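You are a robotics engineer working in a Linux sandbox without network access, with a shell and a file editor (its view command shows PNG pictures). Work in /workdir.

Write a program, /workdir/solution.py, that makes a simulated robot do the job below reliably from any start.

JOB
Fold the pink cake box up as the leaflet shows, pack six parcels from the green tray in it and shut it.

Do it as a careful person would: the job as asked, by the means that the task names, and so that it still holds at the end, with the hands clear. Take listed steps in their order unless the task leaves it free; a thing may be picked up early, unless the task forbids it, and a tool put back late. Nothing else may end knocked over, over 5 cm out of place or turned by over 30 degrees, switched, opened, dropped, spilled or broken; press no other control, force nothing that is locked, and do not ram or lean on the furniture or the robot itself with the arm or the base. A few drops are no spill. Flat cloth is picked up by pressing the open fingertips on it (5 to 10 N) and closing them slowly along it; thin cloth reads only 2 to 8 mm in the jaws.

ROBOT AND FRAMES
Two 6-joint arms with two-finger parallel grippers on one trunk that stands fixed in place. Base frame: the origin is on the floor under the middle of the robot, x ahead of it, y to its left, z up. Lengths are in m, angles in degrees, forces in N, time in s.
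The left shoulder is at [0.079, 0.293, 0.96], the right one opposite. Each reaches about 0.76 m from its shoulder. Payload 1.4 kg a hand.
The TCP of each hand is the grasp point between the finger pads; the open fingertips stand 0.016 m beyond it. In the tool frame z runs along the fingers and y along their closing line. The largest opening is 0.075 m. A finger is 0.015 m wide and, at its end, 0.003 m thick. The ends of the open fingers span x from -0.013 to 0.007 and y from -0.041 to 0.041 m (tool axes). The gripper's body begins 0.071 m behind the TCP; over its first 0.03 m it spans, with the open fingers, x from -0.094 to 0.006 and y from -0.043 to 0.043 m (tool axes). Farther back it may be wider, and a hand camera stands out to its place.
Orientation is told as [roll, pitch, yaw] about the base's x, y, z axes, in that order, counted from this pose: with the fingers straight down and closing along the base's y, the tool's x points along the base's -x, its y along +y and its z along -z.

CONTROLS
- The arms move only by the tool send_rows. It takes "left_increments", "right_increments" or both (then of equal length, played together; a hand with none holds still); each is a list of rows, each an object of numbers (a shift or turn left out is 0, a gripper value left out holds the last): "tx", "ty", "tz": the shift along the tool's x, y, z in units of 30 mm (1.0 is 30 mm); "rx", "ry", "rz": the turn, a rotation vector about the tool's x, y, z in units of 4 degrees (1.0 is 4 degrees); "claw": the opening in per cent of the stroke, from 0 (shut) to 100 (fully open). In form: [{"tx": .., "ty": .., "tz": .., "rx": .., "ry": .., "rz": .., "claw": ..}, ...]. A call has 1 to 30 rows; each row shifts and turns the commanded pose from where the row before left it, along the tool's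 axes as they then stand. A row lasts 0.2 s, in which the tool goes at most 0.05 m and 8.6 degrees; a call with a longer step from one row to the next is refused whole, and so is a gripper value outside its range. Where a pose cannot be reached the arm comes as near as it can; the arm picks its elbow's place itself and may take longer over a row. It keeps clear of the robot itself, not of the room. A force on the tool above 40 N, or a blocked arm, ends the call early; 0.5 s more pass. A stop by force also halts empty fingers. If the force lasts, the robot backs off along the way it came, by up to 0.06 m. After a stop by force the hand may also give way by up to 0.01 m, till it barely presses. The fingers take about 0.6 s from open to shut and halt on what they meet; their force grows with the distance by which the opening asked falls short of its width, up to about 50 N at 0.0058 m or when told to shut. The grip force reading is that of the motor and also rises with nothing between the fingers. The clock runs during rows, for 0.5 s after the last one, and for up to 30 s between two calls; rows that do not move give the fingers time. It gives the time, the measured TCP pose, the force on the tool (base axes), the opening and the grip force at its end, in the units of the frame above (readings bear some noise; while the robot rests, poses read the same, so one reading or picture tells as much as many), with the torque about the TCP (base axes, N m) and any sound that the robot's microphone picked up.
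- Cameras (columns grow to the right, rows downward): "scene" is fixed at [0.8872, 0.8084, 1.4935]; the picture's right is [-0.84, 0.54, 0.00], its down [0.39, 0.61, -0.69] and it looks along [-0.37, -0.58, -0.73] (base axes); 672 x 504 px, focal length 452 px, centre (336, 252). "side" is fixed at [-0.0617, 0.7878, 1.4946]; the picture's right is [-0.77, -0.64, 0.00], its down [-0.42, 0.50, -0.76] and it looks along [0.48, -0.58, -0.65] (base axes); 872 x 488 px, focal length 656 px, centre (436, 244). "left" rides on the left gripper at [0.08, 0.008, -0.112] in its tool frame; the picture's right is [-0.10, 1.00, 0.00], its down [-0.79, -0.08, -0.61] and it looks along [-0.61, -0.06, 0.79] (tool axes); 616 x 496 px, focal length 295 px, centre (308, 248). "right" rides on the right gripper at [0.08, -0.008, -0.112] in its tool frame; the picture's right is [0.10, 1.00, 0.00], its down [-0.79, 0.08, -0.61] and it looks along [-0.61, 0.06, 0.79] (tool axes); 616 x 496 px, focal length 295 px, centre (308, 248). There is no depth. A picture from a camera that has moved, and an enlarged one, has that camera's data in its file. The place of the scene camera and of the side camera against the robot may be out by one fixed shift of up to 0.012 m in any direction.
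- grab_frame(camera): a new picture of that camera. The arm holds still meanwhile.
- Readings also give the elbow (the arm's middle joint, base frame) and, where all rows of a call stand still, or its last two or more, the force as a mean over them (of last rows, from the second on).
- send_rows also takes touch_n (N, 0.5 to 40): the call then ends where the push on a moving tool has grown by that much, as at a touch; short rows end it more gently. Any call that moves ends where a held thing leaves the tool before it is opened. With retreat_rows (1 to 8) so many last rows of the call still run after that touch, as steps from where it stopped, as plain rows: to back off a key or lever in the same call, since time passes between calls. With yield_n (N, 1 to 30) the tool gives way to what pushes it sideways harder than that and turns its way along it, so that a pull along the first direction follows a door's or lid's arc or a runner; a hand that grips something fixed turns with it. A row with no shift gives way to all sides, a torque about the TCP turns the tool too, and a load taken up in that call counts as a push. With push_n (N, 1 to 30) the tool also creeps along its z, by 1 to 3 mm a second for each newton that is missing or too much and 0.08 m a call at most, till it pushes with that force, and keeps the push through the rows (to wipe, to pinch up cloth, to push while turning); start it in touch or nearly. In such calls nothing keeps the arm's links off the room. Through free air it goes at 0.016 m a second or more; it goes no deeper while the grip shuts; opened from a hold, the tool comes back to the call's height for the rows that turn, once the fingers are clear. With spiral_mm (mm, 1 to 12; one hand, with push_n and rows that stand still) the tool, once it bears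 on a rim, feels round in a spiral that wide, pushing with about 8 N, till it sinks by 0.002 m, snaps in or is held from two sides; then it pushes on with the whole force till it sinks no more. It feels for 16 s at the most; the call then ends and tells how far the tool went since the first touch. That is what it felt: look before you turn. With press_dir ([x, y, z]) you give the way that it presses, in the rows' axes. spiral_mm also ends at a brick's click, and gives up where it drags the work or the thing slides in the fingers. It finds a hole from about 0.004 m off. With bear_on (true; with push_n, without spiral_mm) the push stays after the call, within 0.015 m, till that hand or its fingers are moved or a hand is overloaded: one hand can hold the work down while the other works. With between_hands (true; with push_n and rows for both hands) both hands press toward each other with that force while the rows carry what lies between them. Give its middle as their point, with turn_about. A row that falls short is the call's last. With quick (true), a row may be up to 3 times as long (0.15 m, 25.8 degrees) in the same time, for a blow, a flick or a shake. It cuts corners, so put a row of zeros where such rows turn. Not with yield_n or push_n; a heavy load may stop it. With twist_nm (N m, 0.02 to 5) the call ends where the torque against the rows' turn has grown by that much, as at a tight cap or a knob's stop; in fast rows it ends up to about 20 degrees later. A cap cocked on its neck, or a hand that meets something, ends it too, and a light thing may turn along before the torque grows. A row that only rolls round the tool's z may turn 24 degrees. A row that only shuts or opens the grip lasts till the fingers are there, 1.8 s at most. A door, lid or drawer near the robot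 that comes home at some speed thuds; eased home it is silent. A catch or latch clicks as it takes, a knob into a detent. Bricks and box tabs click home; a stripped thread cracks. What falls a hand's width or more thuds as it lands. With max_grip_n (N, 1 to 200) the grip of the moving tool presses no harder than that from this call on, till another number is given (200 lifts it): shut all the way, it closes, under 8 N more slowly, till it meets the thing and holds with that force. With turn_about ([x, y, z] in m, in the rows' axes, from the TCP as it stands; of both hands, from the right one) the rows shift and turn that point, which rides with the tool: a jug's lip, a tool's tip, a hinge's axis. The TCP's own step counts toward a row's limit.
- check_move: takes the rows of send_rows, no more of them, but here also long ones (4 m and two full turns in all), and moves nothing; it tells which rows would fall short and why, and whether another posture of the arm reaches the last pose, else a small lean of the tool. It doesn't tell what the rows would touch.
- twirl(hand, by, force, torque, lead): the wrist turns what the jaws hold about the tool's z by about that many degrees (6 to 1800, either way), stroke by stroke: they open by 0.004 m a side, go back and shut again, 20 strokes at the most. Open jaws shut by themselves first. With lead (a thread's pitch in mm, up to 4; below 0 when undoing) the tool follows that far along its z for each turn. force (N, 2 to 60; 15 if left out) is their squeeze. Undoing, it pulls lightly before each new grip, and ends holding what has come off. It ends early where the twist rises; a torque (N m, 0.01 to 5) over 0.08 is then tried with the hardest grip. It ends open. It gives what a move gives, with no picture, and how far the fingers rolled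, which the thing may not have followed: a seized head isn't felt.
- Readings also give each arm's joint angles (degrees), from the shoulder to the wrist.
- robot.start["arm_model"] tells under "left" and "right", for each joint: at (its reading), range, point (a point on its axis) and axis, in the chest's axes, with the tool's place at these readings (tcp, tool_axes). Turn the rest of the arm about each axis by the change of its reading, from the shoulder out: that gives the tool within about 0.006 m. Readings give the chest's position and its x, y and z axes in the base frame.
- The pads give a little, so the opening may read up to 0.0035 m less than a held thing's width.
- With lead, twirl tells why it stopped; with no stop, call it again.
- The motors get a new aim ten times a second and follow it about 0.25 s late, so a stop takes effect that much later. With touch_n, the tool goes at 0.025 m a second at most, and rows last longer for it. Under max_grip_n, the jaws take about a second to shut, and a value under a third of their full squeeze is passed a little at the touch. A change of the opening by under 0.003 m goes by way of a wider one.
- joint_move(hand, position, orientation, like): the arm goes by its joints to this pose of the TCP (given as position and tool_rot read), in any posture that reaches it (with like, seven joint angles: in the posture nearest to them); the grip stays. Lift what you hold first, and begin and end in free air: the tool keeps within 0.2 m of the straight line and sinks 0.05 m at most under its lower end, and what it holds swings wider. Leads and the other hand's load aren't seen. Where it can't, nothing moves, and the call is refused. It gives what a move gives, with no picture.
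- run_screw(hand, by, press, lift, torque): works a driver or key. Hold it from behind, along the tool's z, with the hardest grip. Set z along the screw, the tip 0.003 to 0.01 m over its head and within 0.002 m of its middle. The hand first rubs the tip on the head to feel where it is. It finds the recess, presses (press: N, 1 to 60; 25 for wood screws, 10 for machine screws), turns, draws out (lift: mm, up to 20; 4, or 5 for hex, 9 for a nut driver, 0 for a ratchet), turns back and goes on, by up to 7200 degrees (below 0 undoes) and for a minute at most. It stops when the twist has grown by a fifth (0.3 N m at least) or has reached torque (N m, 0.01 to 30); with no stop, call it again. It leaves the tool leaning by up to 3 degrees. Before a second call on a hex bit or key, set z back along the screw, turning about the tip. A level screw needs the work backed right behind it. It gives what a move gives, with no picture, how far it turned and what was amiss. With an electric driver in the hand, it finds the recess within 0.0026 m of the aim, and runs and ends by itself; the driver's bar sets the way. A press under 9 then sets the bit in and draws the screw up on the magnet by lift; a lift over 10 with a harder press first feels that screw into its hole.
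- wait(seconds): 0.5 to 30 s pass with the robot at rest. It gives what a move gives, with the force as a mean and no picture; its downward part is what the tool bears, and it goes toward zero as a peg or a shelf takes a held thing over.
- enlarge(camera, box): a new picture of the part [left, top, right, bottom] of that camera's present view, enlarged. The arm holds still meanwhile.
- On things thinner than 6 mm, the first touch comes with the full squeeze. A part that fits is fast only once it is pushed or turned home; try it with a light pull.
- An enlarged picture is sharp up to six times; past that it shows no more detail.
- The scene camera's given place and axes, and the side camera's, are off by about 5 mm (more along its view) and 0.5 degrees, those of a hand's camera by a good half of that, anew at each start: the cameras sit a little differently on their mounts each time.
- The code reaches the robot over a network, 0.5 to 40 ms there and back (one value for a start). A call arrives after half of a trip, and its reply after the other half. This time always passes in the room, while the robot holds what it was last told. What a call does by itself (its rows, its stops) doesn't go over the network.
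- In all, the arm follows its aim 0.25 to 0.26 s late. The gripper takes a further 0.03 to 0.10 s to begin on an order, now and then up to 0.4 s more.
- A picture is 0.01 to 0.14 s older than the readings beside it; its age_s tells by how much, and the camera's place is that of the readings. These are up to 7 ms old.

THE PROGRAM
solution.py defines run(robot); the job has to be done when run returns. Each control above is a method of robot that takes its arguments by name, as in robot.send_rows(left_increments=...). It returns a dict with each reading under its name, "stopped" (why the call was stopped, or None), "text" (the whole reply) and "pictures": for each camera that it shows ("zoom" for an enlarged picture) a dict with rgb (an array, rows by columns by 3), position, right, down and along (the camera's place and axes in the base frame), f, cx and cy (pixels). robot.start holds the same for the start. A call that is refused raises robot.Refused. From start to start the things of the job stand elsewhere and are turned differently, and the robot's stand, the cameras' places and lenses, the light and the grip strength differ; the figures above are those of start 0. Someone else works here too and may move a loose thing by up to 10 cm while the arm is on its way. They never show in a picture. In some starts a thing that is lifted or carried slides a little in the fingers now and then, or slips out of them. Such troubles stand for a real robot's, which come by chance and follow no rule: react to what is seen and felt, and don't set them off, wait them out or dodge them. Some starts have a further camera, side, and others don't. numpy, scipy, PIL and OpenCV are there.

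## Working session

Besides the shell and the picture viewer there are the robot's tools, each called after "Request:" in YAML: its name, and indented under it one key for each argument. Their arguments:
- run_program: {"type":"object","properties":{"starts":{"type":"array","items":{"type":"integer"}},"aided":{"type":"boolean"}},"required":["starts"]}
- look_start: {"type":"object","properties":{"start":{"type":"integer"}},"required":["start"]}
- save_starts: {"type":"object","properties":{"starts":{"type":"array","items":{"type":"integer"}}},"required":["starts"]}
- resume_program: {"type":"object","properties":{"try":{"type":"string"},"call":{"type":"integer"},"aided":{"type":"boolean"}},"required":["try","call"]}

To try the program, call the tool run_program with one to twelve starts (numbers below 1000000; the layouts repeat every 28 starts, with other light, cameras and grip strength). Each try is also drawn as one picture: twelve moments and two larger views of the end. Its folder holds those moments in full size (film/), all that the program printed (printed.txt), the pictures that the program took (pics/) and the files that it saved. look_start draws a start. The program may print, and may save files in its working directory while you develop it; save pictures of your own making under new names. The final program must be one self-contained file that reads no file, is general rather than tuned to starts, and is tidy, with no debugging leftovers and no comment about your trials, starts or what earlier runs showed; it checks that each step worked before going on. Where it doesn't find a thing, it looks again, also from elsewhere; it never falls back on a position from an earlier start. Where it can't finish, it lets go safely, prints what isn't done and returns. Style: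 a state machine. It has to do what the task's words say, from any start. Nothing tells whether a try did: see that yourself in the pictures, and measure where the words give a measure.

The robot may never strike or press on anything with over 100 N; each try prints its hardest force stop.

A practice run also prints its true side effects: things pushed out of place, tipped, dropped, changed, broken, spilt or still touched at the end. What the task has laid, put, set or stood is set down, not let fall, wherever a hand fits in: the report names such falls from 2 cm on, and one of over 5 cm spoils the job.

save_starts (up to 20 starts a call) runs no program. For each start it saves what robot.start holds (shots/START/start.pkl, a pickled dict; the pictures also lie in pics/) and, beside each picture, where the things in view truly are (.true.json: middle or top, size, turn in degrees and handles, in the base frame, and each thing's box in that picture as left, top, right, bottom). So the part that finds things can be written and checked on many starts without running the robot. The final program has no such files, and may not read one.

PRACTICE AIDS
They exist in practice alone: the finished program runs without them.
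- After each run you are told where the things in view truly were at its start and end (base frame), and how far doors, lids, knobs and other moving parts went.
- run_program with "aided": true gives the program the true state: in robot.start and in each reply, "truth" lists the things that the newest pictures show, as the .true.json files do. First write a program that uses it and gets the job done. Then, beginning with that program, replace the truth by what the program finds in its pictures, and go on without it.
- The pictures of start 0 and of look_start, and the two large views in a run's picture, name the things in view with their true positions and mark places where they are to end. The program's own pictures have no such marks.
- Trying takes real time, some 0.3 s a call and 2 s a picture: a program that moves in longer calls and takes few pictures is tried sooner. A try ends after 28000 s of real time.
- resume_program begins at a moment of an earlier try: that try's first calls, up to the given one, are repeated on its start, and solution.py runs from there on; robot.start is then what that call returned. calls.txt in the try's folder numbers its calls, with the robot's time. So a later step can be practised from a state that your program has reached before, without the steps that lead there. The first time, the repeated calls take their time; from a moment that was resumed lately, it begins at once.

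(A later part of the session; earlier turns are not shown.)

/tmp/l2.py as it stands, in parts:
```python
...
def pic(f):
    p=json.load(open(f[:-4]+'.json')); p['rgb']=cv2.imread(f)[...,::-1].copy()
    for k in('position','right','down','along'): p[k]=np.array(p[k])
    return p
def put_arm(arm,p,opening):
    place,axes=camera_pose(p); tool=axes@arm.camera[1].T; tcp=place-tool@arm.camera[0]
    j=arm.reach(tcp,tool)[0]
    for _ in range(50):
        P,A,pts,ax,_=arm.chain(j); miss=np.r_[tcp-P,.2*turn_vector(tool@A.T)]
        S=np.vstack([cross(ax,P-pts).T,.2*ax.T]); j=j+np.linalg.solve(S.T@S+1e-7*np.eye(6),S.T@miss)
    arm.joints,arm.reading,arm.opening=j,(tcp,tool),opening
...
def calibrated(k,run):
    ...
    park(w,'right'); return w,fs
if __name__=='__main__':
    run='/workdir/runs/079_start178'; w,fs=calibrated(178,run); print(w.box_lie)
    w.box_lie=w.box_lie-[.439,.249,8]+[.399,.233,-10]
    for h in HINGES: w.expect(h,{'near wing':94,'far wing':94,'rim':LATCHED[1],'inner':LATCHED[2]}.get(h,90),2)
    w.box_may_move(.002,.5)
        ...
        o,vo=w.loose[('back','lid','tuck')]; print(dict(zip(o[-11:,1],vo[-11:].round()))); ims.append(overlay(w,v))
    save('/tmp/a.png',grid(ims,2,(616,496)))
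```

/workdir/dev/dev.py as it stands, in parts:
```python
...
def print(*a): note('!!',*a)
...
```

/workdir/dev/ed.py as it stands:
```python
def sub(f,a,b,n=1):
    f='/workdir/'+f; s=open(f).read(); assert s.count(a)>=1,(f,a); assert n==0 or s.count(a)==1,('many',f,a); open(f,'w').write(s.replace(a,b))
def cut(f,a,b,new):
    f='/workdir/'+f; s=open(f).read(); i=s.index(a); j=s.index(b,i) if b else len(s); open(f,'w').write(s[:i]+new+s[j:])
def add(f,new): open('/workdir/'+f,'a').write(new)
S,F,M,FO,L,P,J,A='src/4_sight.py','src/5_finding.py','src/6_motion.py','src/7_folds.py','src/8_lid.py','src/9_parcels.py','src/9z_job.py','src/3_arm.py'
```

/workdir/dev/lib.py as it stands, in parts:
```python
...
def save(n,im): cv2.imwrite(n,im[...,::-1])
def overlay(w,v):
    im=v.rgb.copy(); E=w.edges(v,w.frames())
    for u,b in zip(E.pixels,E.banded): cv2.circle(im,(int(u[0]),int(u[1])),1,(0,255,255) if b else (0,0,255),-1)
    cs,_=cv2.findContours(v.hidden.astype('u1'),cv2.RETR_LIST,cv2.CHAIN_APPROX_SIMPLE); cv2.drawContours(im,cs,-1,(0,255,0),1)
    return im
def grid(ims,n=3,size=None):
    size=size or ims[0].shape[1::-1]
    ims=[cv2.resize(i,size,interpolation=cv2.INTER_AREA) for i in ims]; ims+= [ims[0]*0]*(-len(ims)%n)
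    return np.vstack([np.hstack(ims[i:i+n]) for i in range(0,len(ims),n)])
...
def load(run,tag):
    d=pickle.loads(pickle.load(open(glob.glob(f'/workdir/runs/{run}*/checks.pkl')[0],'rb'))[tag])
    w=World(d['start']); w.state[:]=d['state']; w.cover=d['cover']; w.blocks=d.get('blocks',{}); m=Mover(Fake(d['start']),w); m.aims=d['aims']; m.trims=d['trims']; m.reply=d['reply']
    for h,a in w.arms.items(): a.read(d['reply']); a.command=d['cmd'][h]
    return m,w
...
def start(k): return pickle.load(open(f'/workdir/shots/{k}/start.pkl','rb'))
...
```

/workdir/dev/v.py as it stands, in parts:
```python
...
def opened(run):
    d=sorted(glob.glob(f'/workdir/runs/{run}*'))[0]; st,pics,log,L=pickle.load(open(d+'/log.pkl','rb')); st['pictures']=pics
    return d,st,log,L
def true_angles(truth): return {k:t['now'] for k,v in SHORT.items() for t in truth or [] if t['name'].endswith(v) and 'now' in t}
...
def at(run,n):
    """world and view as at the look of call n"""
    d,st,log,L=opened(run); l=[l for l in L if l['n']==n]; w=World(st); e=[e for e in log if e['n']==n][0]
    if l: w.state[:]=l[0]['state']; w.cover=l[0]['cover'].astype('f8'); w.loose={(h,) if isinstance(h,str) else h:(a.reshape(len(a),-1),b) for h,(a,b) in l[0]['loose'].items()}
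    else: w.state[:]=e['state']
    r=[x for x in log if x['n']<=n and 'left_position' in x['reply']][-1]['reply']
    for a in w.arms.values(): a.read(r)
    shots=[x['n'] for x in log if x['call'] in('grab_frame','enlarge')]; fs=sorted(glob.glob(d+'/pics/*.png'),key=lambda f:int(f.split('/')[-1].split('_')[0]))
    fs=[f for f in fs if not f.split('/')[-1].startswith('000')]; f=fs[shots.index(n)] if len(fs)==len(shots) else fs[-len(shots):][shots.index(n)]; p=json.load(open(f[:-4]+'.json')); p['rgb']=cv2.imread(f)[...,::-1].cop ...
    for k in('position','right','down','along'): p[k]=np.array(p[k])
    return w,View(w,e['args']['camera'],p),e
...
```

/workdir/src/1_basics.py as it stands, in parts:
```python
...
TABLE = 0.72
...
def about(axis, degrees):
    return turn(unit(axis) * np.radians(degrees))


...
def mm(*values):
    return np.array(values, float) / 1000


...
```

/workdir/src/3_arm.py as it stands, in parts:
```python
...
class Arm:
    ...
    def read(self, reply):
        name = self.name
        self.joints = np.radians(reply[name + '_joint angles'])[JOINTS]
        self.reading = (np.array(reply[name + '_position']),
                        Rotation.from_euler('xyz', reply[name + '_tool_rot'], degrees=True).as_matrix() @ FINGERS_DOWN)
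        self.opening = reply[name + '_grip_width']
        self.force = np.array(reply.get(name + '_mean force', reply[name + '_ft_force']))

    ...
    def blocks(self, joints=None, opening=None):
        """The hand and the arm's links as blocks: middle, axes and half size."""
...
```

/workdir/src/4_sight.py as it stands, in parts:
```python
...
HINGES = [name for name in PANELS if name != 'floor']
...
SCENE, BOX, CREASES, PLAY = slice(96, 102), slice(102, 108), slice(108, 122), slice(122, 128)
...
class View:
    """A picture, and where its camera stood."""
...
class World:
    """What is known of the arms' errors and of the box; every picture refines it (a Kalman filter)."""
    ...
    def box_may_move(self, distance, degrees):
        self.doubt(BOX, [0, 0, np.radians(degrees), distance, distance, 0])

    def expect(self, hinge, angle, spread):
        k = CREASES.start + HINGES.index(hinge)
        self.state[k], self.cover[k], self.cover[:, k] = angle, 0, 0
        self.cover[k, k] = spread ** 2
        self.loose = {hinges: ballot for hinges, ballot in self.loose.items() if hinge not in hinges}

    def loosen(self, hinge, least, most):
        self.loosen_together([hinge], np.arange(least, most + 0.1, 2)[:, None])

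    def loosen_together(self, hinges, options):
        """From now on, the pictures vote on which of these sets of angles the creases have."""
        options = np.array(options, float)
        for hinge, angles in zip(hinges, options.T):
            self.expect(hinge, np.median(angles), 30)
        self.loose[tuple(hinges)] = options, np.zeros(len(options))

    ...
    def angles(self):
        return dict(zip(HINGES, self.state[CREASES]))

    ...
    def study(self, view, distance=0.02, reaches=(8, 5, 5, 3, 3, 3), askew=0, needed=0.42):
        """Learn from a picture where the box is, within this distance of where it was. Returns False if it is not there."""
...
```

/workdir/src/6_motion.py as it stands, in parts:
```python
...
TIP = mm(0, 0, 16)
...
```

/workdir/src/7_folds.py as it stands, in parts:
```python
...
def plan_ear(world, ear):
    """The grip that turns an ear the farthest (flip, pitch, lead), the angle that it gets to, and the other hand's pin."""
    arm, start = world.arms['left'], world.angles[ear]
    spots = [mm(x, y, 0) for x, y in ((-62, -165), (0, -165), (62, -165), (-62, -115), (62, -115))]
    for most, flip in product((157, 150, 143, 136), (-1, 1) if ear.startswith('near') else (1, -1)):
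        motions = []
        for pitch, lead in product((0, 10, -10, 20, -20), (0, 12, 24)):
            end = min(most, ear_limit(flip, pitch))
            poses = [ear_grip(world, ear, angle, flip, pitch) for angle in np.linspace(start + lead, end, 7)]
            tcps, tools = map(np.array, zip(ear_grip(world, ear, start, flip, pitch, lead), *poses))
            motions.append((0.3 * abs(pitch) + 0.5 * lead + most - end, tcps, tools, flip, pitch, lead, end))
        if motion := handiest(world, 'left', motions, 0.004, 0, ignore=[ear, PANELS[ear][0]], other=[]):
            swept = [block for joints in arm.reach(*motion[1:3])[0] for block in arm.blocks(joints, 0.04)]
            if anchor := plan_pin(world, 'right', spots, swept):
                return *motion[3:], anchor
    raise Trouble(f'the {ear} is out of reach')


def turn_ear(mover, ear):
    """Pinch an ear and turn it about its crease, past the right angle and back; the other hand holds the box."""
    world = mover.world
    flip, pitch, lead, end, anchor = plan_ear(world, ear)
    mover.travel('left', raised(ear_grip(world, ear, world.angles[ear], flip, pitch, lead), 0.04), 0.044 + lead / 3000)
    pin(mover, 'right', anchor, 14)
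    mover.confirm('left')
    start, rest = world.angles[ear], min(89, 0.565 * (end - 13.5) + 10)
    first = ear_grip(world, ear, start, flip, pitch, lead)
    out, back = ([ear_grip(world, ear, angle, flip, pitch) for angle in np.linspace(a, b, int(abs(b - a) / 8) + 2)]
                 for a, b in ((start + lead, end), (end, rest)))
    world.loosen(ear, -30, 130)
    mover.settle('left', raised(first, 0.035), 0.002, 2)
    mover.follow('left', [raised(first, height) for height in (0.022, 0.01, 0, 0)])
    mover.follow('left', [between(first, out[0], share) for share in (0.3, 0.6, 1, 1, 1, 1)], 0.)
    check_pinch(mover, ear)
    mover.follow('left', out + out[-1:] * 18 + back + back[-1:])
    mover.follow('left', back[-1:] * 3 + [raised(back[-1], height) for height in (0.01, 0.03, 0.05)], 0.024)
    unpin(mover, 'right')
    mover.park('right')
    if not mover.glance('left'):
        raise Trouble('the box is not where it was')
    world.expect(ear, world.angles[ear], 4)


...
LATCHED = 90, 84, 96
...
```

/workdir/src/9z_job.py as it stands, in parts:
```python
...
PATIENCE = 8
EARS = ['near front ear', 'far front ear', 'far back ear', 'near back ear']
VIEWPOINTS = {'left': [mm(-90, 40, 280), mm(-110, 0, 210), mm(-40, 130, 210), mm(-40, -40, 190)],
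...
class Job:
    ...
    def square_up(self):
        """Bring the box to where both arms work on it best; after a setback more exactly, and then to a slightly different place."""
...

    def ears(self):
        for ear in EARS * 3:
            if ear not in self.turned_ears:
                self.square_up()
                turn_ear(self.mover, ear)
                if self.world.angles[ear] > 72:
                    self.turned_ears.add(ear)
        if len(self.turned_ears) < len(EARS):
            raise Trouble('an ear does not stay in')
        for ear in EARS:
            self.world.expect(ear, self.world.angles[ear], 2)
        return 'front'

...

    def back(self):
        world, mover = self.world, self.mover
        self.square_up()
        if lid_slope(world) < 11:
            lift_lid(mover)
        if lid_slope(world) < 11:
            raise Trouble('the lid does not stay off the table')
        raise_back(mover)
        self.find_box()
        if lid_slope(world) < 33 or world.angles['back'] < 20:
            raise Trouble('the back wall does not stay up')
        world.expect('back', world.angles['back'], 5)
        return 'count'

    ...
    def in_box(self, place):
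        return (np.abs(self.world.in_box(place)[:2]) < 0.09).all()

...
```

```bash
cd /workdir; cat > /tmp/m1.py <<'EOF'
exec(open('/tmp/l2.py').read().split("if __name__")[0])
run='/workdir/runs/081_start208'; w,fs=calibrated(208,run); S0,C0=w.state.copy(),w.cover.copy(); ims=[]
def go(names,lie,ang,loose):
    w.state[:]=S0; w.cover=C0.copy(); w.loose={}; w.box_lie=lie
    for h in HINGES: w.expect(h,{'near wing':94,'far wing':94,'rim':LATCHED[1],'inner':LATCHED[2],'back':0,'lid':0,'tuck':60,'near back ear':82,'far back ear':85,**ang}.get(h,90),5 if 'back ear' in h else 2)
    w.box_may_move(.004,1.5)
    if loose: w.loosen_together(('back','lid'),list(product(range(0,41,4),range(0,61,6))))
    for f in names:
        p=pic(glob.glob(run+'/pics/%d_*.png'%f)[0]); n=glob.glob(run+'/pics/%d_*.png'%f)[0].split('_')[-1][:-4]; n='scene' if n=='zoom' else n
        if n!='scene': put_arm(w.arms[n],p,0.)
        v=View(w,n,p); ok=w.study(v,.05); ok=w.study(v,0); print(f,ok,w.box_lie,{k:round(a,1) for k,a in w.angles.items() if k in('near back ear','far back ear','back','lid','near','far')}); ims.append(overlay(w,v))
go([598,599],[.42,.23,-17],{},1); go([617,618],[.42,.23,-17],{},1); go([647,648],[.42,.23,-17],{},1)
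save('/tmp/a.png',grid(ims,2,(700,540)))
EOF
python3 /tmp/m1.py
```

```text
598 True [ 0.4   0.22 -9.37] {'back': np.float64(27.9), 'lid': np.float64(-0.0), 'far': np.float64(91.9), 'far back ear': np.float64(85.0), 'near': np.float64(90.2), 'near back ear': np.float64(86.1)}
599 True [ 0.4   0.22 -9.08] {'back': np.float64(4.8), 'lid': np.float64(33.6), 'far': np.float64(91.6), 'far back ear': np.float64(89.8), 'near': np.float64(88.8), 'near back ear': np.float64(87.1)}
617 True [ 0.4   0.22 -9.33] {'back': np.float64(4.1), 'lid': np.float64(54.0), 'far': np.float64(92.1), 'far back ear': np.float64(85.0), 'near': np.float64(90.3), 'near back ear': np.float64(88.3)}
618 True [ 0.41  0.22 -9.06] {'back': np.float64(19.3), 'lid': np.float64(46.9), 'far': np.float64(91.9), 'far back ear': np.float64(85.0), 'near': np.float64(88.6), 'near back ear': np.float64(88.7)}
647 True [  0.4    0.23 -13.75] {'back': np.float64(24.4), 'lid': np.float64(50.0), 'far': np.float64(92.7), 'far back ear': np.float64(85.0), 'near': np.float64(91.0), 'near back ear': np.float64(82.6)}
648 True [  0.4    0.24 -13.67] {'back': np.float64(26.7), 'lid': np.float64(48.4), 'far': np.float64(92.4), 'far back ear': np.float64(85.0), 'near': np.float64(89.3), 'near back ear': np.float64(82.0)}
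```

View /tmp/a.png

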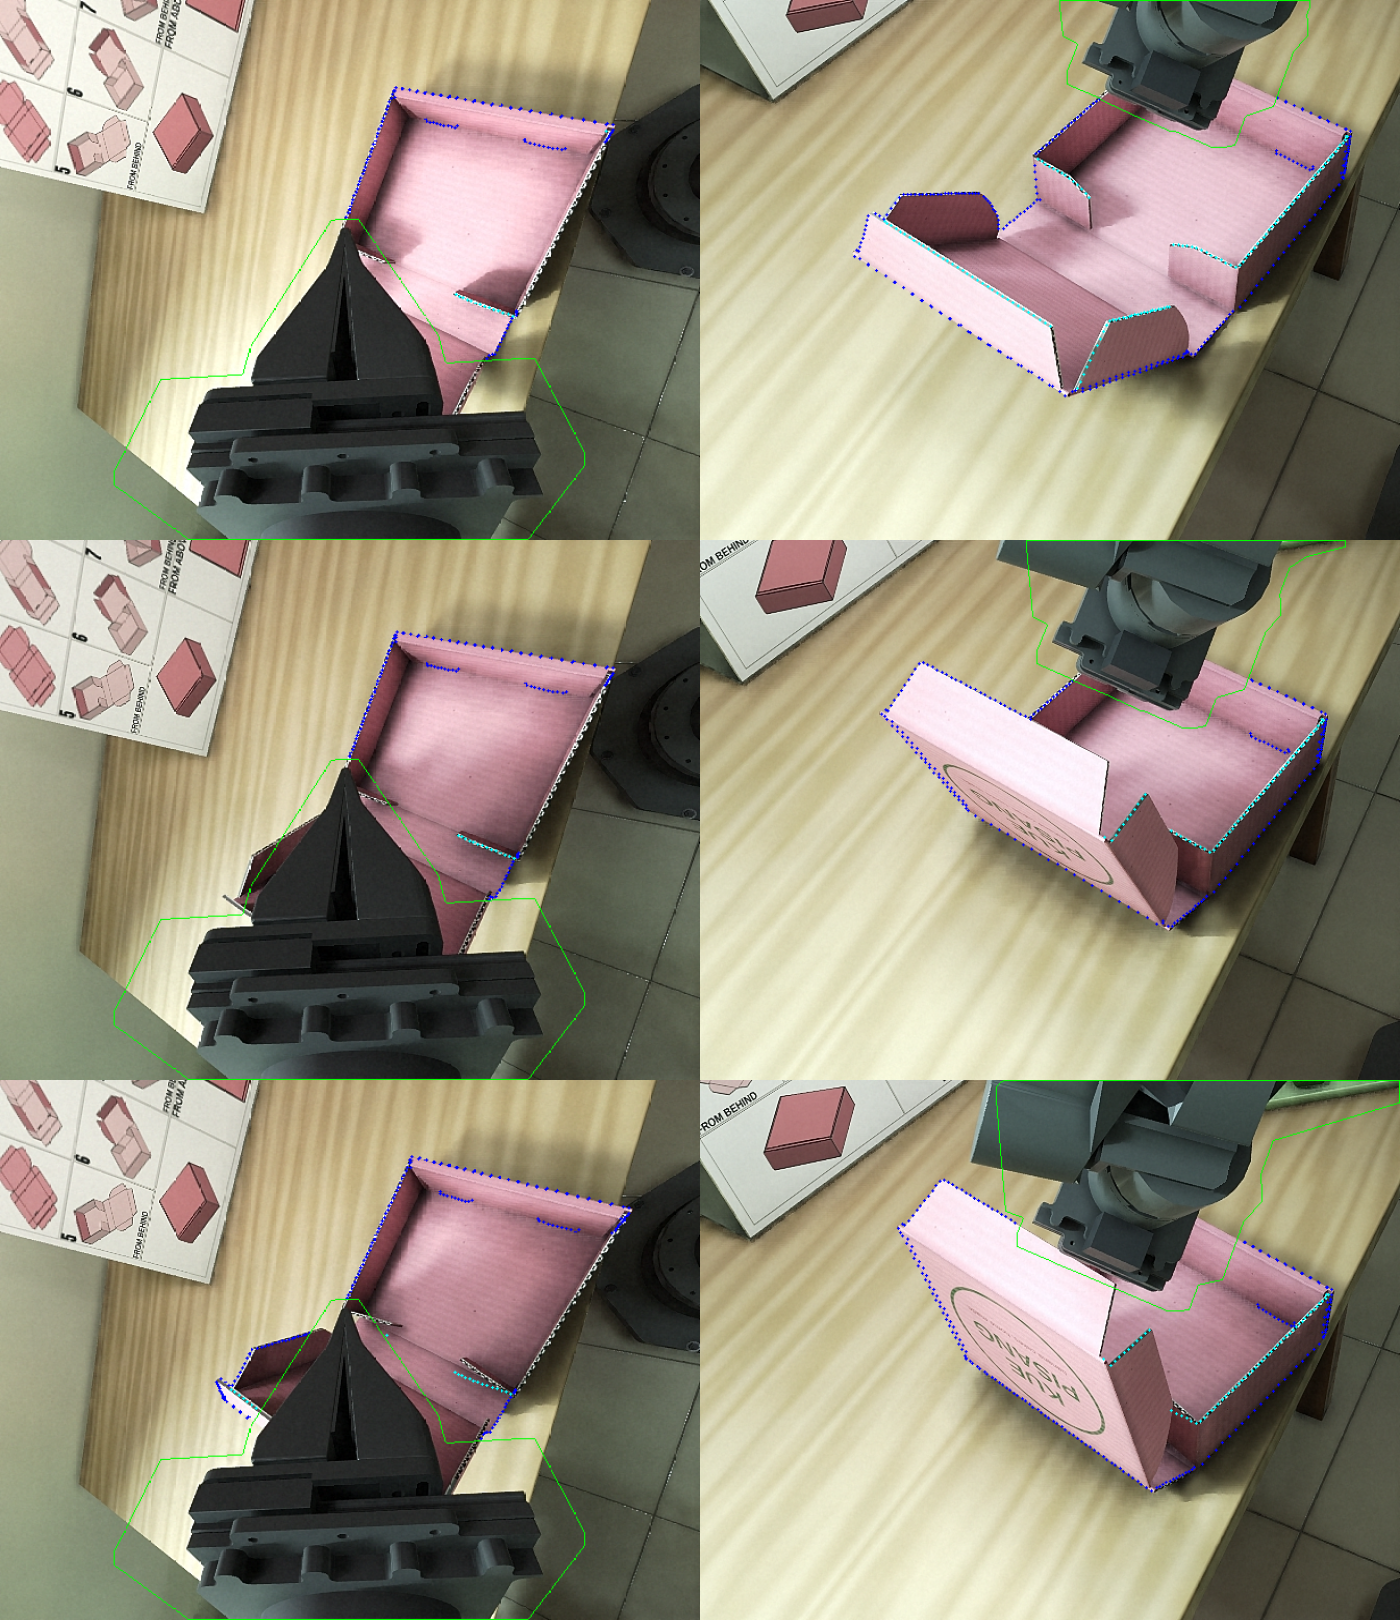

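```bash
cd /workdir; for d in runs/07[3-7]_start*; do echo -n "$(basename $d): "; grep "STATE \(lid_flaps\|back\|count\)" $d/log.txt | grep -o "STATE [a-z_]*\|[nf]be=[0-9-]*\|bac=[0-9]*" | tr '\n' ' ' | sed 's/STATE //g' | awk '{o=""; for(i=1;i<=NF;i++){if($i=="count"&&c++>0)break; o=o" "$i}; print substr(o,1,150)}'; echo; done | grep -v '^$' | head -60
```

```text
073_start28:  lid_flaps nbe=88 lid_flaps nbe=88 fbe=88 lid_flaps nbe=88 fbe=88 lid_flaps nbe=88 fbe=88 lid_flaps nbe=88 fbe=88
073_start31:  lid_flaps nbe=88 back nbe=88 fbe=88 back bac=29 nbe=89 fbe=90 count bac=34 nbe=89 fbe=90
073_start32:  lid_flaps nbe=88 back nbe=88 fbe=89 count bac=42 nbe=89 fbe=90
073_start33:  lid_flaps nbe=88 lid_flaps nbe=88 fbe=88 back nbe=88 fbe=88 count bac=41 nbe=89 fbe=89
073_start35:  lid_flaps nbe=88 back nbe=88 fbe=87 back bac=9 nbe=89 fbe=88 back bac=37 nbe=89 back bac=41 nbe=89 fbe=88 back bac=38 nbe=89 fbe=88
073_start36:  lid_flaps nbe=89
073_start38:  lid_flaps nbe=88 back nbe=88 fbe=89 back bac=29 nbe=89 fbe=90 count bac=32 nbe=89 fbe=90
073_start43:  lid_flaps nbe=88 lid_flaps nbe=88 fbe=88 lid_flaps nbe=88 fbe=88 back nbe=88 fbe=88 count bac=41 nbe=90 fbe=89
073_start46:  lid_flaps nbe=88 lid_flaps nbe=88 fbe=89 back nbe=88 fbe=88 back bac=29 nbe=89 fbe=90 count bac=40 nbe=89 fbe=90
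073_start49:  lid_flaps nbe=88 lid_flaps nbe=88 fbe=89 lid_flaps nbe=88 fbe=89 lid_flaps nbe=88 fbe=89 back nbe=88 fbe=88 count bac=40 nbe=89 fbe=90
073_start51:  lid_flaps nbe=88 back nbe=88 fbe=87 back bac=5 nbe=89 fbe=88 back bac=5 nbe=89 fbe=88 back bac=6 nbe=89 fbe=88 back bac=6 nbe=89 fbe=88 back bac=6 nb
073_start53:  lid_flaps nbe=88 back nbe=88 fbe=88 count bac=42 nbe=89 fbe=89
074_start56:  lid_flaps nbe=88 back nbe=88 fbe=89 count bac=41 nbe=89 fbe=90
074_start57:  lid_flaps nbe=88 back nbe=88 fbe=89 count bac=41 nbe=89 fbe=90
074_start58:  lid_flaps nbe=88 back nbe=88 fbe=89 count bac=41 nbe=89 fbe=90
074_start62:  lid_flaps nbe=88 lid_flaps nbe=88 fbe=89 back nbe=88 fbe=89 count bac=41 nbe=89 fbe=90
074_start63:  lid_flaps nbe=88 back nbe=88 fbe=89 count bac=41 nbe=89 fbe=90
074_start64:  lid_flaps nbe=88 lid_flaps nbe=88 fbe=89 lid_flaps nbe=88 fbe=89 lid_flaps nbe=88 fbe=89 back nbe=88 fbe=89 count nbe=89 fbe=89
074_start65:  lid_flaps nbe=88 back nbe=88 fbe=89 count bac=41 nbe=89 fbe=90
074_start67:  lid_flaps nbe=88 lid_flaps nbe=88 fbe=89 back nbe=88 fbe=89 count bac=41 nbe=89 fbe=90
074_start68:  lid_flaps nbe=88 back nbe=88 fbe=89 count bac=41 nbe=89 fbe=90
074_start77:  lid_flaps nbe=88 back nbe=88 fbe=88 count bac=42 nbe=89 fbe=90
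074_start79:  lid_flaps nbe=88 lid_flaps nbe=88 fbe=88 back nbe=88 fbe=88 count bac=41 nbe=89 fbe=89
074_start82:  lid_flaps fbe=90 lid_flaps nbe=88 fbe=89 back nbe=88 fbe=89 count bac=41 nbe=89 fbe=90
075_start100:  lid_flaps nbe=88 back nbe=88 fbe=89 count bac=41 nbe=89 fbe=90
075_start101:  lid_flaps nbe=88 lid_flaps nbe=88 fbe=89 back nbe=88 fbe=89 count bac=41 nbe=89 fbe=90
075_start102:  lid_flaps nbe=88 back nbe=87 fbe=88 count bac=41 nbe=89 fbe=90
075_start103:  lid_flaps nbe=88 back nbe=88 fbe=88 count bac=41 nbe=89 fbe=90
075_start104:  lid_flaps nbe=88 lid_flaps nbe=87 fbe=89 back nbe=87 fbe=88 count bac=41 nbe=89 fbe=90
075_start106:  lid_flaps nbe=88 back nbe=88 fbe=88 count bac=41 nbe=89 fbe=90
075_start107:  lid_flaps nbe=88 back nbe=88 fbe=89 count bac=41 nbe=89 fbe=90
075_start110:  lid_flaps fbe=90 back nbe=88 fbe=89 count bac=41 nbe=89 fbe=90
075_start91: 
075_start92:  lid_flaps nbe=88 back nbe=88 fbe=88 count bac=40 nbe=89 fbe=89
075_start97:  lid_flaps nbe=88 back nbe=88 fbe=88 count bac=41 nbe=89 fbe=89
075_start98:  lid_flaps nbe=88 back nbe=88 fbe=89 count bac=41 nbe=89 fbe=90
076_start112:  lid_flaps nbe=88 back nbe=88 fbe=89 count bac=41 nbe=89 fbe=90
076_start115:  lid_flaps nbe=88 back nbe=88 fbe=89 count bac=41 nbe=89 fbe=90
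076_start116:  lid_flaps nbe=88 back nbe=88 fbe=88 count bac=41 nbe=89 fbe=90
076_start117:  lid_flaps nbe=88 lid_flaps nbe=88 fbe=89 back nbe=88 fbe=89 count bac=41 nbe=89 fbe=90
076_start119:  lid_flaps nbe=88 back nbe=88 fbe=87 count bac=41 nbe=89 fbe=88
076_start120:  lid_flaps nbe=88 lid_flaps nbe=88 fbe=88 back nbe=88 fbe=88 count bac=41 nbe=89 fbe=89
076_start125: 
076_start135: 
076_start136:  lid_flaps nbe=88 back nbe=88 fbe=88 count bac=41 nbe=89 fbe=89
076_start137:  lid_flaps nbe=88 lid_flaps nbe=88 fbe=88 back nbe=88 fbe=88 count bac=41 nbe=89 fbe=89
076_start138:  lid_flaps nbe=88 back nbe=88 fbe=90 count bac=41 nbe=89 fbe=90
076_start139:  lid_flaps nbe=88 back nbe=88 fbe=89 count bac=41 nbe=89 fbe=90
077_start140:  lid_flaps nbe=88 fbe=88 lid_flaps nbe=88 fbe=88 back nbe=87 fbe=88 count bac=41 nbe=89 fbe=90
077_start146:  lid_flaps nbe=88 back nbe=88 fbe=89 count bac=41 nbe=89 fbe=90
077_start147:  lid_flaps nbe=88 back nbe=88 fbe=89 count bac=41 nbe=89 fbe=90
077_start149:  lid_flaps nbe=88 back nbe=88 fbe=89 count bac=41 nbe=89 fbe=90
077_start150:  lid_flaps nbe=88 back nbe=88 fbe=89 count bac=41 nbe=89 fbe=90
077_start151:  lid_flaps nbe=88 back nbe=88 fbe=89 count bac=41 nbe=89 fbe=90
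077_start152:  lid_flaps nbe=88 back nbe=88 fbe=88 count bac=41 nbe=89 fbe=89
077_start153:  lid_flaps nbe=88 back nbe=88 fbe=89 count bac=41 nbe=89 fbe=90
077_start155:  lid_flaps nbe=88 lid_flaps nbe=88 fbe=89 lid_flaps nbe=88 fbe=89 back nbe=88 fbe=89 count bac=41 nbe=89 fbe=90
077_start157:  lid_flaps nbe=88 back nbe=88 fbe=89 count bac=41 nbe=89 fbe=90
077_start161:  lid_flaps nbe=88 back nbe=88 fbe=88 count bac=41 nbe=89 fbe=90
077_start163:  lid_flaps nbe=88 back nbe=88 fbe=89 count bac=41 nbe=89 fbe=90
```

```bash
cd /workdir; cat dev/tk.py | head -30; cat > /tmp/t1.py <<'EOF'
exec(open('/workdir/dev/lib.py').read())
L=pickle.load(open('/workdir/runs/073_start51/log.pkl','rb')); print(type(L),len(L)); 
print(str(L[300])[:1200] if isinstance(L,list) else L.keys())
EOF
python3 /tmp/t1.py
```

```text
__name__='x'
import sys
exec(open('/workdir/dev/v.py').read())
for dd in [f[:-8] for g in sys.argv[1:] for f in sorted(glob.glob(f'/workdir/runs/{g}*/log.pkl'))]:
    d,st,log,L=opened(dd.split('/')[-1]); w=World(st); line=None
    for i,e in enumerate(log):
        names=[x[0] for x in e['where']]
        if e['call']!='send_rows': continue
        T=true_angles(e['reply'].get('truth')); w.state[:]=e['state']
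        if 'both' in names or ('tuck_in' in names and 'left_increments' in e['args'] and not {'travel','settle','confirm'}&set(names)) or 'press_lid' in names:
            a=w.arms['left']; a.read(e['reply']); p,R=a.pose; Rb=w.box_axes.T@R
            if line is None: line='%s %d lean %s x %s\n   '%(d[14:],e['n'],np.degrees(np.arcsin(Rb[:2,2])).round(),Rb[:,0].round(1))
            line+='%s%s/%s/%s'%('B' if 'both' in names else 'P' if 'press_lid' in names else '',*['%.0f'%T[k] if k in T else '-' for k in('back','lid','tuck')])+'(%.0f) '%a.force[2]
        elif line and 'shut_lid' not in names: print(line); line=None
    if line: print(line)
<class 'tuple'> 4Traceback (most recent call last):
  File "/tmp/t1.py", line 3, in <module>
    print(str(L[300])[:1200] if isinstance(L,list) else L.keys())
                                                        ^^^^^^
AttributeError: 'tuple' object has no attribute 'keys'
```

```bash
cd /workdir; cat > /tmp/t1.py <<'EOF'
__name__='x'
import sys
exec(open('/workdir/dev/v.py').read())
for dd in [f[:-8] for g in sys.argv[1:] for f in sorted(glob.glob(f'/workdir/runs/{g}*/log.pkl'))]:
    d,st,log,L=opened(dd.split('/')[-1]); out=[]; K={}
    for i,e in enumerate(log):
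        names=[x[0] for x in e['where']]
        T=true_angles(e['reply'].get('truth')); K.update(T)
        if e['call']=='send_rows' and 'lift_lid' in names and not {'travel','settle','confirm','pin'}&set(names): out.append(dict(K))
        if 'raise_back' in names and e['call']=='wait' and 'pin' not in names: out.append(dict(K)); break
    if len(out)>6:
        f=lambda k,ks:' '.join('%5.1f'%k.get(x,np.nan) for x in ks)
        top=max(out[:-1],key=lambda k:k['back']+k['lid'])
        print(d[14:26].ljust(13),'n f nbe fbe:',f(out[0],('near','far','near back ear','far back ear')),'| top',f(top,('back','lid','near','far','near back ear','far back ear')),'| push',f(out[-1],('back','lid')))
EOF
python3 /tmp/t1.py 073 075 076 2>&1 | tail -40
```

```text
073_start31   n f nbe fbe:  88.9  88.9  88.0  88.4 | top  -0.0  13.0  88.9  88.9  88.0  88.4 | push  -0.0  11.6
073_start32   n f nbe fbe:  88.7  88.7  88.2  88.6 | top  -0.0   0.0  88.7  88.7  88.2  88.6 | push  -0.0  10.6
073_start33   n f nbe fbe:  90.0  88.9  88.0  87.5 | top  -0.0  16.0  89.9  88.9  88.0  87.5 | push  -0.0  12.6
073_start35   n f nbe fbe:  88.7  88.7  87.9  86.6 | top  -0.0   0.4  88.7  88.7  87.9  86.6 | push  -0.0  27.3
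073_start38   n f nbe fbe:  89.8  88.7  87.8  88.8 | top  -0.0   0.0  89.8  88.7  87.8  88.8 | push  -0.0  11.4
073_start43   n f nbe fbe:  91.6  88.8  88.2  87.7 | top  -0.0   0.1  91.6  88.8  88.2  87.7 | push  -0.0  10.6
073_start46   n f nbe fbe:  91.4  89.0  88.2  88.5 | top  -0.0   0.0  91.4  89.0  88.2  88.5 | push  -0.0  10.8
073_start49   n f nbe fbe:  91.5  88.9  87.9  88.4 | top  -0.2   0.1  91.5  88.9  87.9  88.4 | push  -0.2  15.2
073_start51   n f nbe fbe:  91.5  88.9  87.9  86.6 | top  -0.0  12.9  91.5  88.9  87.9  86.6 | push  -0.0  41.5
073_start53   n f nbe fbe:  91.6  89.0  87.5  87.7 | top   0.0  -0.0  91.6  89.0  87.5  87.7 | push   0.0  11.0
075_start100  n f nbe fbe:  89.9  89.5  87.9  88.8 | top  -0.0   0.0  89.9  89.5  87.9  88.8 | push  -0.0  11.6
075_start101  n f nbe fbe:  88.9  88.9  87.6  88.7 | top  -0.0   0.0  88.9  88.9  87.6  88.7 | push  -0.0  10.5
075_start102  n f nbe fbe:  88.7  88.8  87.3  88.3 | top  -0.0  -0.0  88.7  88.8  87.3  88.3 | push  -0.0  11.5
075_start103  n f nbe fbe:  89.6  88.9  87.8  88.5 | top  -0.0   0.0  89.6  88.9  87.8  88.5 | push  -0.0  10.8
075_start104  n f nbe fbe:  88.9  88.9  87.2  88.5 | top   0.0  -0.0  88.9  88.9  87.2  88.5 | push   0.0  11.8
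075_start106  n f nbe fbe:  90.0  88.7  87.5  88.0 | top  -0.0   0.8  90.0  88.7  87.5  88.0 | push  -0.0  12.1
075_start107  n f nbe fbe:  88.9  88.9  87.7  89.0 | top  -0.0   0.0  88.9  88.9  87.7  89.0 | push  -0.0  11.9
075_start110  n f nbe fbe:  89.8  89.1  87.7  89.3 | top  -0.0   0.0  89.8  89.1  87.7  89.3 | push  -0.0  10.7
075_start92   n f nbe fbe:  89.8  89.1  87.9  88.0 | top  -0.0  13.7  89.8  89.1  87.9  88.0 | push  -0.0  11.0
075_start97   n f nbe fbe:  88.9  88.9  88.0  88.3 | top  -0.0   0.0  88.9  88.9  88.0  88.3 | push  -0.0  10.9
075_start98   n f nbe fbe:  89.4  89.0  87.8  89.1 | top  -0.0   0.0  89.4  89.0  87.8  89.1 | push  -0.0  11.1
076_start112  n f nbe fbe:  89.5  89.9  87.7  89.2 | top  -0.0   0.0  89.5  89.9  87.7  89.2 | push  -0.0  11.5
076_start115  n f nbe fbe:  88.7  88.7  87.8  88.7 | top  -0.0  13.3  88.7  88.7  87.8  88.7 | push  -0.0  11.1
076_start116  n f nbe fbe:  89.6  88.7  87.6  88.4 | top  -0.0   0.0  89.6  88.7  87.6  88.4 | push  -0.0  11.9
076_start117  n f nbe fbe:  89.7  88.9  87.6  89.0 | top  -0.0  -0.0  89.7  88.9  87.6  89.0 | push  -0.0  11.8
076_start119  n f nbe fbe:  89.1  88.7  88.0  87.1 | top  -0.0   0.0  89.1  88.7  88.0  87.1 | push  -0.0  11.1
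076_start120  n f nbe fbe:  89.5  88.7  87.7  88.4 | top  -0.0  13.9  89.5  88.7  87.7  88.4 | push  -0.0  10.3
076_start136  n f nbe fbe:  88.7  88.7  87.6  88.0 | top  -0.0   0.0  88.7  88.7  87.6  88.0 | push  -0.0  11.2
076_start137  n f nbe fbe:  89.9  88.7  87.6  87.6 | top  -0.0   0.0  89.9  88.7  87.6  87.6 | push  -0.0  12.0
076_start138  n f nbe fbe:  89.6  88.7  87.8  89.5 | top  -0.0   0.0  89.6  88.7  87.8  89.5 | push  -0.0  12.1
076_start139  n f nbe fbe:  89.2  89.3  87.9  88.8 | top   0.0  13.7  89.2  89.3  87.9  88.8 | push   0.0  11.8
```

```bash
cd /workdir; cat > /tmp/t2.py <<'EOF'
__name__='x'
import sys
exec(open('/workdir/dev/v.py').read())
EARS=['near front ear', 'far front ear', 'far back ear', 'near back ear']
for dd in [f[:-8] for g in sys.argv[1:] for f in sorted(glob.glob(f'/workdir/runs/{g}*/log.pkl'))]:
    d,st,log,L=opened(dd.split('/')[-1]); seqs=[]; cur=None; last={}
    for i,e in enumerate(log):
        names=[x[0] for x in e['where']]
        T=true_angles(e['reply'].get('truth'))
        if 'turn_ear' in names:
            if cur is None or ('pin' in names and len(cur)>4): cur=[]; seqs.append(cur)
            if e['call'] in('send_rows','wait') and not {'settle','confirm','pin'}&set(names) and not('travel' in names and 'park' not in names): cur.append(T)
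        if 'lift_lid' in names: break
        last.update(T)
    line=d[14:26].ljust(13)
    for ear,s in list(zip(EARS,seqs))[2:]:
        line+=' | '+' '.join('%5.1f'%t[ear] if ear in t else '    -' for t in s[2:])+' > %.1f'%last.get(ear,np.nan)
    if len(seqs)==4: print(line)
EOF
python3 /tmp/t2.py 073_start35 073_start51 076_start119 077 075_start10 2>&1 | tail -30
```

```text
073_start35   | 153.8  89.3  88.1  88.1  88.1  88.1 > 86.6 | 156.4  89.9  89.4  89.4  89.4  89.4 > 87.9
073_start51   | 153.1  88.7  87.7  87.7  87.7  87.7 > 86.6 | 156.0  89.3  89.1  89.1  89.1  89.1 > 87.9
077_start140  | 156.3  90.7  89.5  89.4  89.4  89.4 > 88.1 | 155.4  89.5  88.8  88.8  88.8  88.8 > 87.4
077_start146  | 157.0  90.8  89.8  89.8  89.8  89.8 > 88.9 | 155.0  89.2  88.6  88.6  88.6  88.6 > 87.7
077_start147  | 157.3  91.1  89.9  89.9  89.9  89.9 > 88.8 | 155.7  90.1  89.0  89.0  89.0  89.0 > 87.9
077_start149  | 157.4  90.9  89.9  89.9  89.9  89.9 > 88.9 | 155.6  89.1  89.0  89.0  89.0  89.0 > 87.9
077_start150  | 157.4  91.4  90.0  90.0  90.0  90.0 > 88.9 | 155.2  89.6  88.7  88.7  88.7  88.7 > 87.6
077_start151  | 156.9  90.4  89.7  89.7  89.7  89.7 > 88.7 | 155.7  89.8  89.0  89.0  89.0  89.0 > 88.0
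077_start152  | 156.1  90.0  89.3  89.3  89.3  89.3 > 88.2 | 155.2  90.0  88.8  88.8  88.8  88.8 > 87.7
077_start153  | 157.2  90.9  89.9  89.9  89.9  89.9 > 88.7 | 155.7  89.8  89.0  89.0  89.0  89.0 > 87.7
077_start155  | 157.1  90.8  89.8  89.8  89.8  89.8 > 88.6 | 155.5  89.7  89.0  88.9  88.9  88.9 > 87.8
077_start157  | 157.0  90.4  89.8  89.8  89.8  89.8 > 89.0 | 155.4  89.7  88.9  88.9  88.9  88.9 > 88.0
077_start161  | 156.8  90.4  88.0  88.0  88.0  88.0 > 87.5 | 155.0  88.8  88.6  88.6  88.6  88.6 > 87.5
077_start163  | 157.4  91.0  89.9  89.9  89.9  89.9 > 89.0 | 155.9  88.8  88.6  88.6  88.6  88.6 > 87.8
075_start100  | 157.7  91.3  90.1  90.1  90.1  90.1 > 88.8 | 156.0  90.1  89.2  89.2  89.2  89.2 > 87.9
075_start101  | 157.3  90.8  89.9  89.9  89.9  89.9 > 88.7 | 155.4  89.9  88.9  88.9  88.9  88.9 > 87.6
075_start102  | 156.8  91.1  89.6  89.6  89.6  89.6 > 88.3 | 155.0  89.1  88.6  88.6  88.6  88.6 > 87.3
075_start103  | 156.8  90.6  89.6  89.6  89.6  89.6 > 88.5 | -10.9 -11.6 155.7  90.2  89.1  89.0  89.0  89.0 > 87.8
075_start104  | 157.8  91.0  90.2  90.2  90.2  90.2 > 88.5 | 155.6  89.6  89.0  89.0  89.0  89.0 > 87.2
075_start106  | 156.6  90.5  89.5  89.5  89.5  89.5 > 88.0 | 155.6  90.1  89.1  89.1  89.1  89.1 > 87.5
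075_start107  | 157.8  91.3  90.2  90.2  90.2  90.2 > 89.0 | 155.9  88.8  88.8  88.8  88.8  88.8 > 87.7
```

```bash
cd /workdir; cat > /tmp/t3.py <<'EOF'
__name__='x'
import sys
exec(open('/workdir/dev/v.py').read())
EARS=['near front ear', 'far front ear', 'far back ear', 'near back ear']
R=[]
for dd in [f[:-8] for g in sys.argv[1:] for f in sorted(glob.glob(f'/workdir/runs/{g}*/log.pkl'))]:
    d,st,log,L=opened(dd.split('/')[-1]); row=[]
    for i,e in enumerate(log[:-1]):
        names=[x[0] for x in e['where']]
        if 'turn_ear' in names and 'glance' in names and 'confirm' not in names and e['call']=='grab_frame' and len(row)<4:
            row.append(log[i+1]['state'][CREASES][HINGES.index(EARS[len(row)])])
    if len(row)==4: R.append(row)
R=np.array(R); print(len(R)); print(np.sort(R,0)[:6].round(1)); print(np.median(R,0).round(1)); print(np.sort(R,0)[-3:].round(1))
EOF
python3 /tmp/t3.py 076 077 075 2>&1 | tail -14
cat > /tmp/e2.py <<'EOF'
exec(open('/workdir/dev/ed.py').read())
sub(FO,'''    spots = [mm(x, y, 0) for x, y in ((-62, -165), (0, -165), (62, -165), (-62, -115), (62, -115))]
''','''    spots = [mm(x, y, 0) for x, y in ((-62, -165), (0, -165), (62, -165), (-62, -115), (62, -115))]
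    if world.angles['front'] > 30:
        spots = [mm(x, y, 0) for x, y in product((0, -50, 50), (-30, -55))]
''')
sub(FO,'''    """Pinch an ear and turn it about its crease, past the right angle and back; the other hand holds the box."""
''','''    """Pinch an ear and turn it about its crease, past the right angle and back; the other hand holds the box.

    A front ear must not cover its slot. A back ear must clear the back wall's crease: held over for longer, it stays farther in.
    """
''')
sub(FO,'''    start, rest = world.angles[ear], min(89, 0.565 * (end - 13.5) + 10)
''','''    start = world.angles[ear]
    rows_held, rest = (45, min(91, 0.648 * end - 6.2)) if 'back' in ear else (18, min(89, 0.565 * (end - 13.5) + 10))
''')
sub(FO,"out + out[-1:] * 18 + back","out + out[-1:] * rows_held + back")
sub(J,'''    def back(self):
        world, mover = self.world, self.mover
        self.square_up()
''','''    def back(self):
        """If the lid's crease has given instead of the back wall's, an ear wedges that wall down and is turned again."""
        world, mover = self.world, self.mover
        self.square_up()
        if world.angles['back'] < 20 < world.angles['lid'] and self.setbacks['back'] in (1, 2):
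            for ear in EARS[2:]:
                turn_ear(mover, ear)
''')
EOF
python3 /tmp/e2.py; cat > /tmp/f3.py <<'EOF'
exec(open('/workdir/dev/lib.py').read())
st=start(0)
for back,lid in((5,33),(19,47)):
  for lie in ([.4,.22,-8],[.41,.23,-12],[.39,.205,-4],[.455,.245,-15]):
    w=World(st); w.box_lie=lie; w.table_edge=.25
    for h in HINGES: w.expect(h,{'near wing':94,'far wing':94,'rim':LATCHED[1],'inner':LATCHED[2],'back':back,'lid':lid,'tuck':62,'near back ear':87,'far back ear':87}.get(h,90),2)
    leaning=about([0,1,0],27); w.blocks['beyond']=np.array([.62,0,TABLE])+leaning@[.3,0,0],leaning,np.array([.3,1,.5])
    for ear in EARS[2:]:
        try: r=plan_ear(w,ear); print(back,lid,lie,ear,r[:4],(w.in_box(r[4][0]+r[4][1]@TIP)*1e3).round(),np.degrees(np.arccos(-r[4][1][2,2])).round())
        except Trouble as e: print(back,lid,lie,e)
EOF
python3 /tmp/f3.py
```

```text
33
[[89.4 88.8 87.5 88. ]
 [89.5 89.  87.6 88.3]
 [89.6 89.3 87.9 88.3]
 [89.8 89.3 88.2 88.3]
 [89.8 89.3 88.5 88.3]
 [89.8 89.4 88.7 88.3]]
[90.  89.8 89.5 88.5]
[[90.3 90.2 90.5 88.8]
 [90.3 90.2 90.6 88.9]
 [90.5 90.2 90.7 88.9]]
5 33 [0.4, 0.22, -8] the far back ear is out of reach
5 33 [0.4, 0.22, -8] the near back ear is out of reach
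5 33 [0.41, 0.23, -12] the far back ear is out of reach
5 33 [0.41, 0.23, -12] the near back ear is out of reach
5 33 [0.39, 0.205, -4] the far back ear is out of reach
5 33 [0.39, 0.205, -4] the near back ear is out of reach
5 33 [0.455, 0.245, -15] the far back ear is out of reach
5 33 [0.455, 0.245, -15] the near back ear is out of reach
19 47 [0.4, 0.22, -8] the far back ear is out of reach
19 47 [0.4, 0.22, -8] the near back ear is out of reach
19 47 [0.41, 0.23, -12] the far back ear is out of reach
19 47 [0.41, 0.23, -12] the near back ear is out of reach
19 47 [0.39, 0.205, -4] the far back ear is out of reach
19 47 [0.39, 0.205, -4] the near back ear is out of reach
19 47 [0.455, 0.245, -15] the far back ear is out of reach
19 47 [0.455, 0.245, -15] the near back ear is out of reach
```

```bash
cd /workdir; cat > /tmp/e3.py <<'EOF'
exec(open('/workdir/dev/ed.py').read())
sub(FO,'''    if world.angles['front'] > 30:
        spots = [mm(x, y, 0) for x, y in product((0, -50, 50), (-30, -55))]
''','')
sub(J,'''        """If the lid's crease has given instead of the back wall's, an ear wedges that wall down and is turned again."""
''','')
sub(J,'''        if world.angles['back'] < 20 < world.angles['lid'] and self.setbacks['back'] in (1, 2):
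            for ear in EARS[2:]:
                turn_ear(mover, ear)
''','')
sub(J,'''    def ears(self):
        for ear in EARS * 3:
''','''    def ears(self):
        """A back ear that falls short of square by a few degrees would wedge the back wall down."""
        for strict, ear in product((True, True, False), EARS):
''')
sub(J,"if self.world.angles[ear] > 72:\n                    self.turned","if self.world.angles[ear] > (89 if strict and 'back' in ear else 72):\n                    self.turned")
EOF
python3 /tmp/e3.py; diff -r src bak/src_080
cat > /tmp/f3.py <<'EOF'
exec(open('/tmp/l2.py').read().split("if __name__")[0])
st=start(0)
for lie in ([.4,.22,-8],[.41,.23,-12],[.39,.205,-4],[.455,.245,-15],[.395,.265,-13]):
    w=World(st); w.box_lie=lie; w.table_edge=.25
    for h in HINGES: w.expect(h,88 if h in EARS+['near','far'] else 0,2)
    leaning=about([0,1,0],27); w.blocks['beyond']=np.array([.62,0,TABLE])+leaning@[.3,0,0],leaning,np.array([.3,1,.5])
    for ear in EARS[2:]:
        try: r=plan_ear(w,ear); print(lie,ear,r[:4])
        except Trouble as e: print(lie,e)
run='/workdir/runs/081_start208'; w,fs=calibrated(208,run); S0,C0=w.state.copy(),w.cover.copy(); ims=[]
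for f,ear,ang in((266,'far back ear',{'near back ear':-10}),(284,'near back ear',{})):
    w.state[:]=S0; w.cover=C0.copy(); w.loose={}; w.box_lie=[.4,.22,-9]
    for h in HINGES: w.expect(h,ang.get(h,88.5 if h in EARS+['near','far'] else 0),2)
    w.box_may_move(.004,1.5); p=pic(run+'/pics/%d_left.png'%f); put_arm(w.arms['left'],p,.024); v=View(w,'left',p); w.loosen(ear,-30,130)
    print(w.study(v,.05),w.study(v,0),w.box_lie,{k:round(a,1) for k,a in w.angles.items() if k in EARS+['near','far']}); ims.append(overlay(w,v))
save('/tmp/a.png',grid(ims,2))
EOF
python3 /tmp/f3.py
```

```text
diff -r src/7_folds.py bak/src_080/7_folds.py
249,252c249
<     """Pinch an ear and turn it about its crease, past the right angle and back; the other hand holds the box.
< 
<     A front ear must not cover its slot. A back ear must clear the back wall's crease: held over for longer, it stays farther in.
<     """
---
>     """Pinch an ear and turn it about its crease, past the right angle and back; the other hand holds the box."""
258,259c255
<     start = world.angles[ear]
<     rows_held, rest = (45, min(91, 0.648 * end - 6.2)) if 'back' in ear else (18, min(89, 0.565 * (end - 13.5) + 10))
---
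>     start, rest = world.angles[ear], min(89, 0.565 * (end - 13.5) + 10)
268c264
<     mover.follow('left', out + out[-1:] * rows_held + back + back[-1:])
---
>     mover.follow('left', out + out[-1:] * 18 + back + back[-1:])
diff -r src/9z_job.py bak/src_080/9z_job.py
183,184c183
<         """A back ear that falls short of square by a few degrees would wedge the back wall down."""
<         for strict, ear in product((True, True, False), EARS):
---
>         for ear in EARS * 3:
188c187
<                 if self.world.angles[ear] > (89 if strict and 'back' in ear else 72):
---
>                 if self.world.angles[ear] > 72:
[0.4, 0.22, -8] far back ear (1, 0, 0, 157)
[0.4, 0.22, -8] near back ear (-1, 0, 0, 157)
[0.41, 0.23, -12] far back ear (1, 0, 0, 157)
[0.41, 0.23, -12] near back ear (-1, 0, 0, 157)
[0.39, 0.205, -4] far back ear (1, 0, 0, 157)
[0.39, 0.205, -4] near back ear (-1, 0, 0, 157)
[0.455, 0.245, -15] far back ear (1, 0, 0, 157)
[0.455, 0.245, -15] near back ear (-1, 0, 0, 157)
[0.395, 0.265, -13] far back ear (1, 0, 0, 157)
[0.395, 0.265, -13] near back ear (-1, 0, 0, 157)
True True [ 0.4   0.22 -9.01] {'far': np.float64(88.8), 'far front ear': np.float64(88.3), 'far back ear': np.float64(91.1), 'near': np.float64(88.5), 'near front ear': np.float64(88.5), 'near back ear': np.float64(-10.0)}
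True True [ 0.41  0.22 -9.31] {'far': np.float64(88.8), 'far front ear': np.float64(88.3), 'far back ear': np.float64(90.1), 'near': np.float64(86.6), 'near front ear': np.float64(88.6), 'near back ear': np.float64(79.2)}
```

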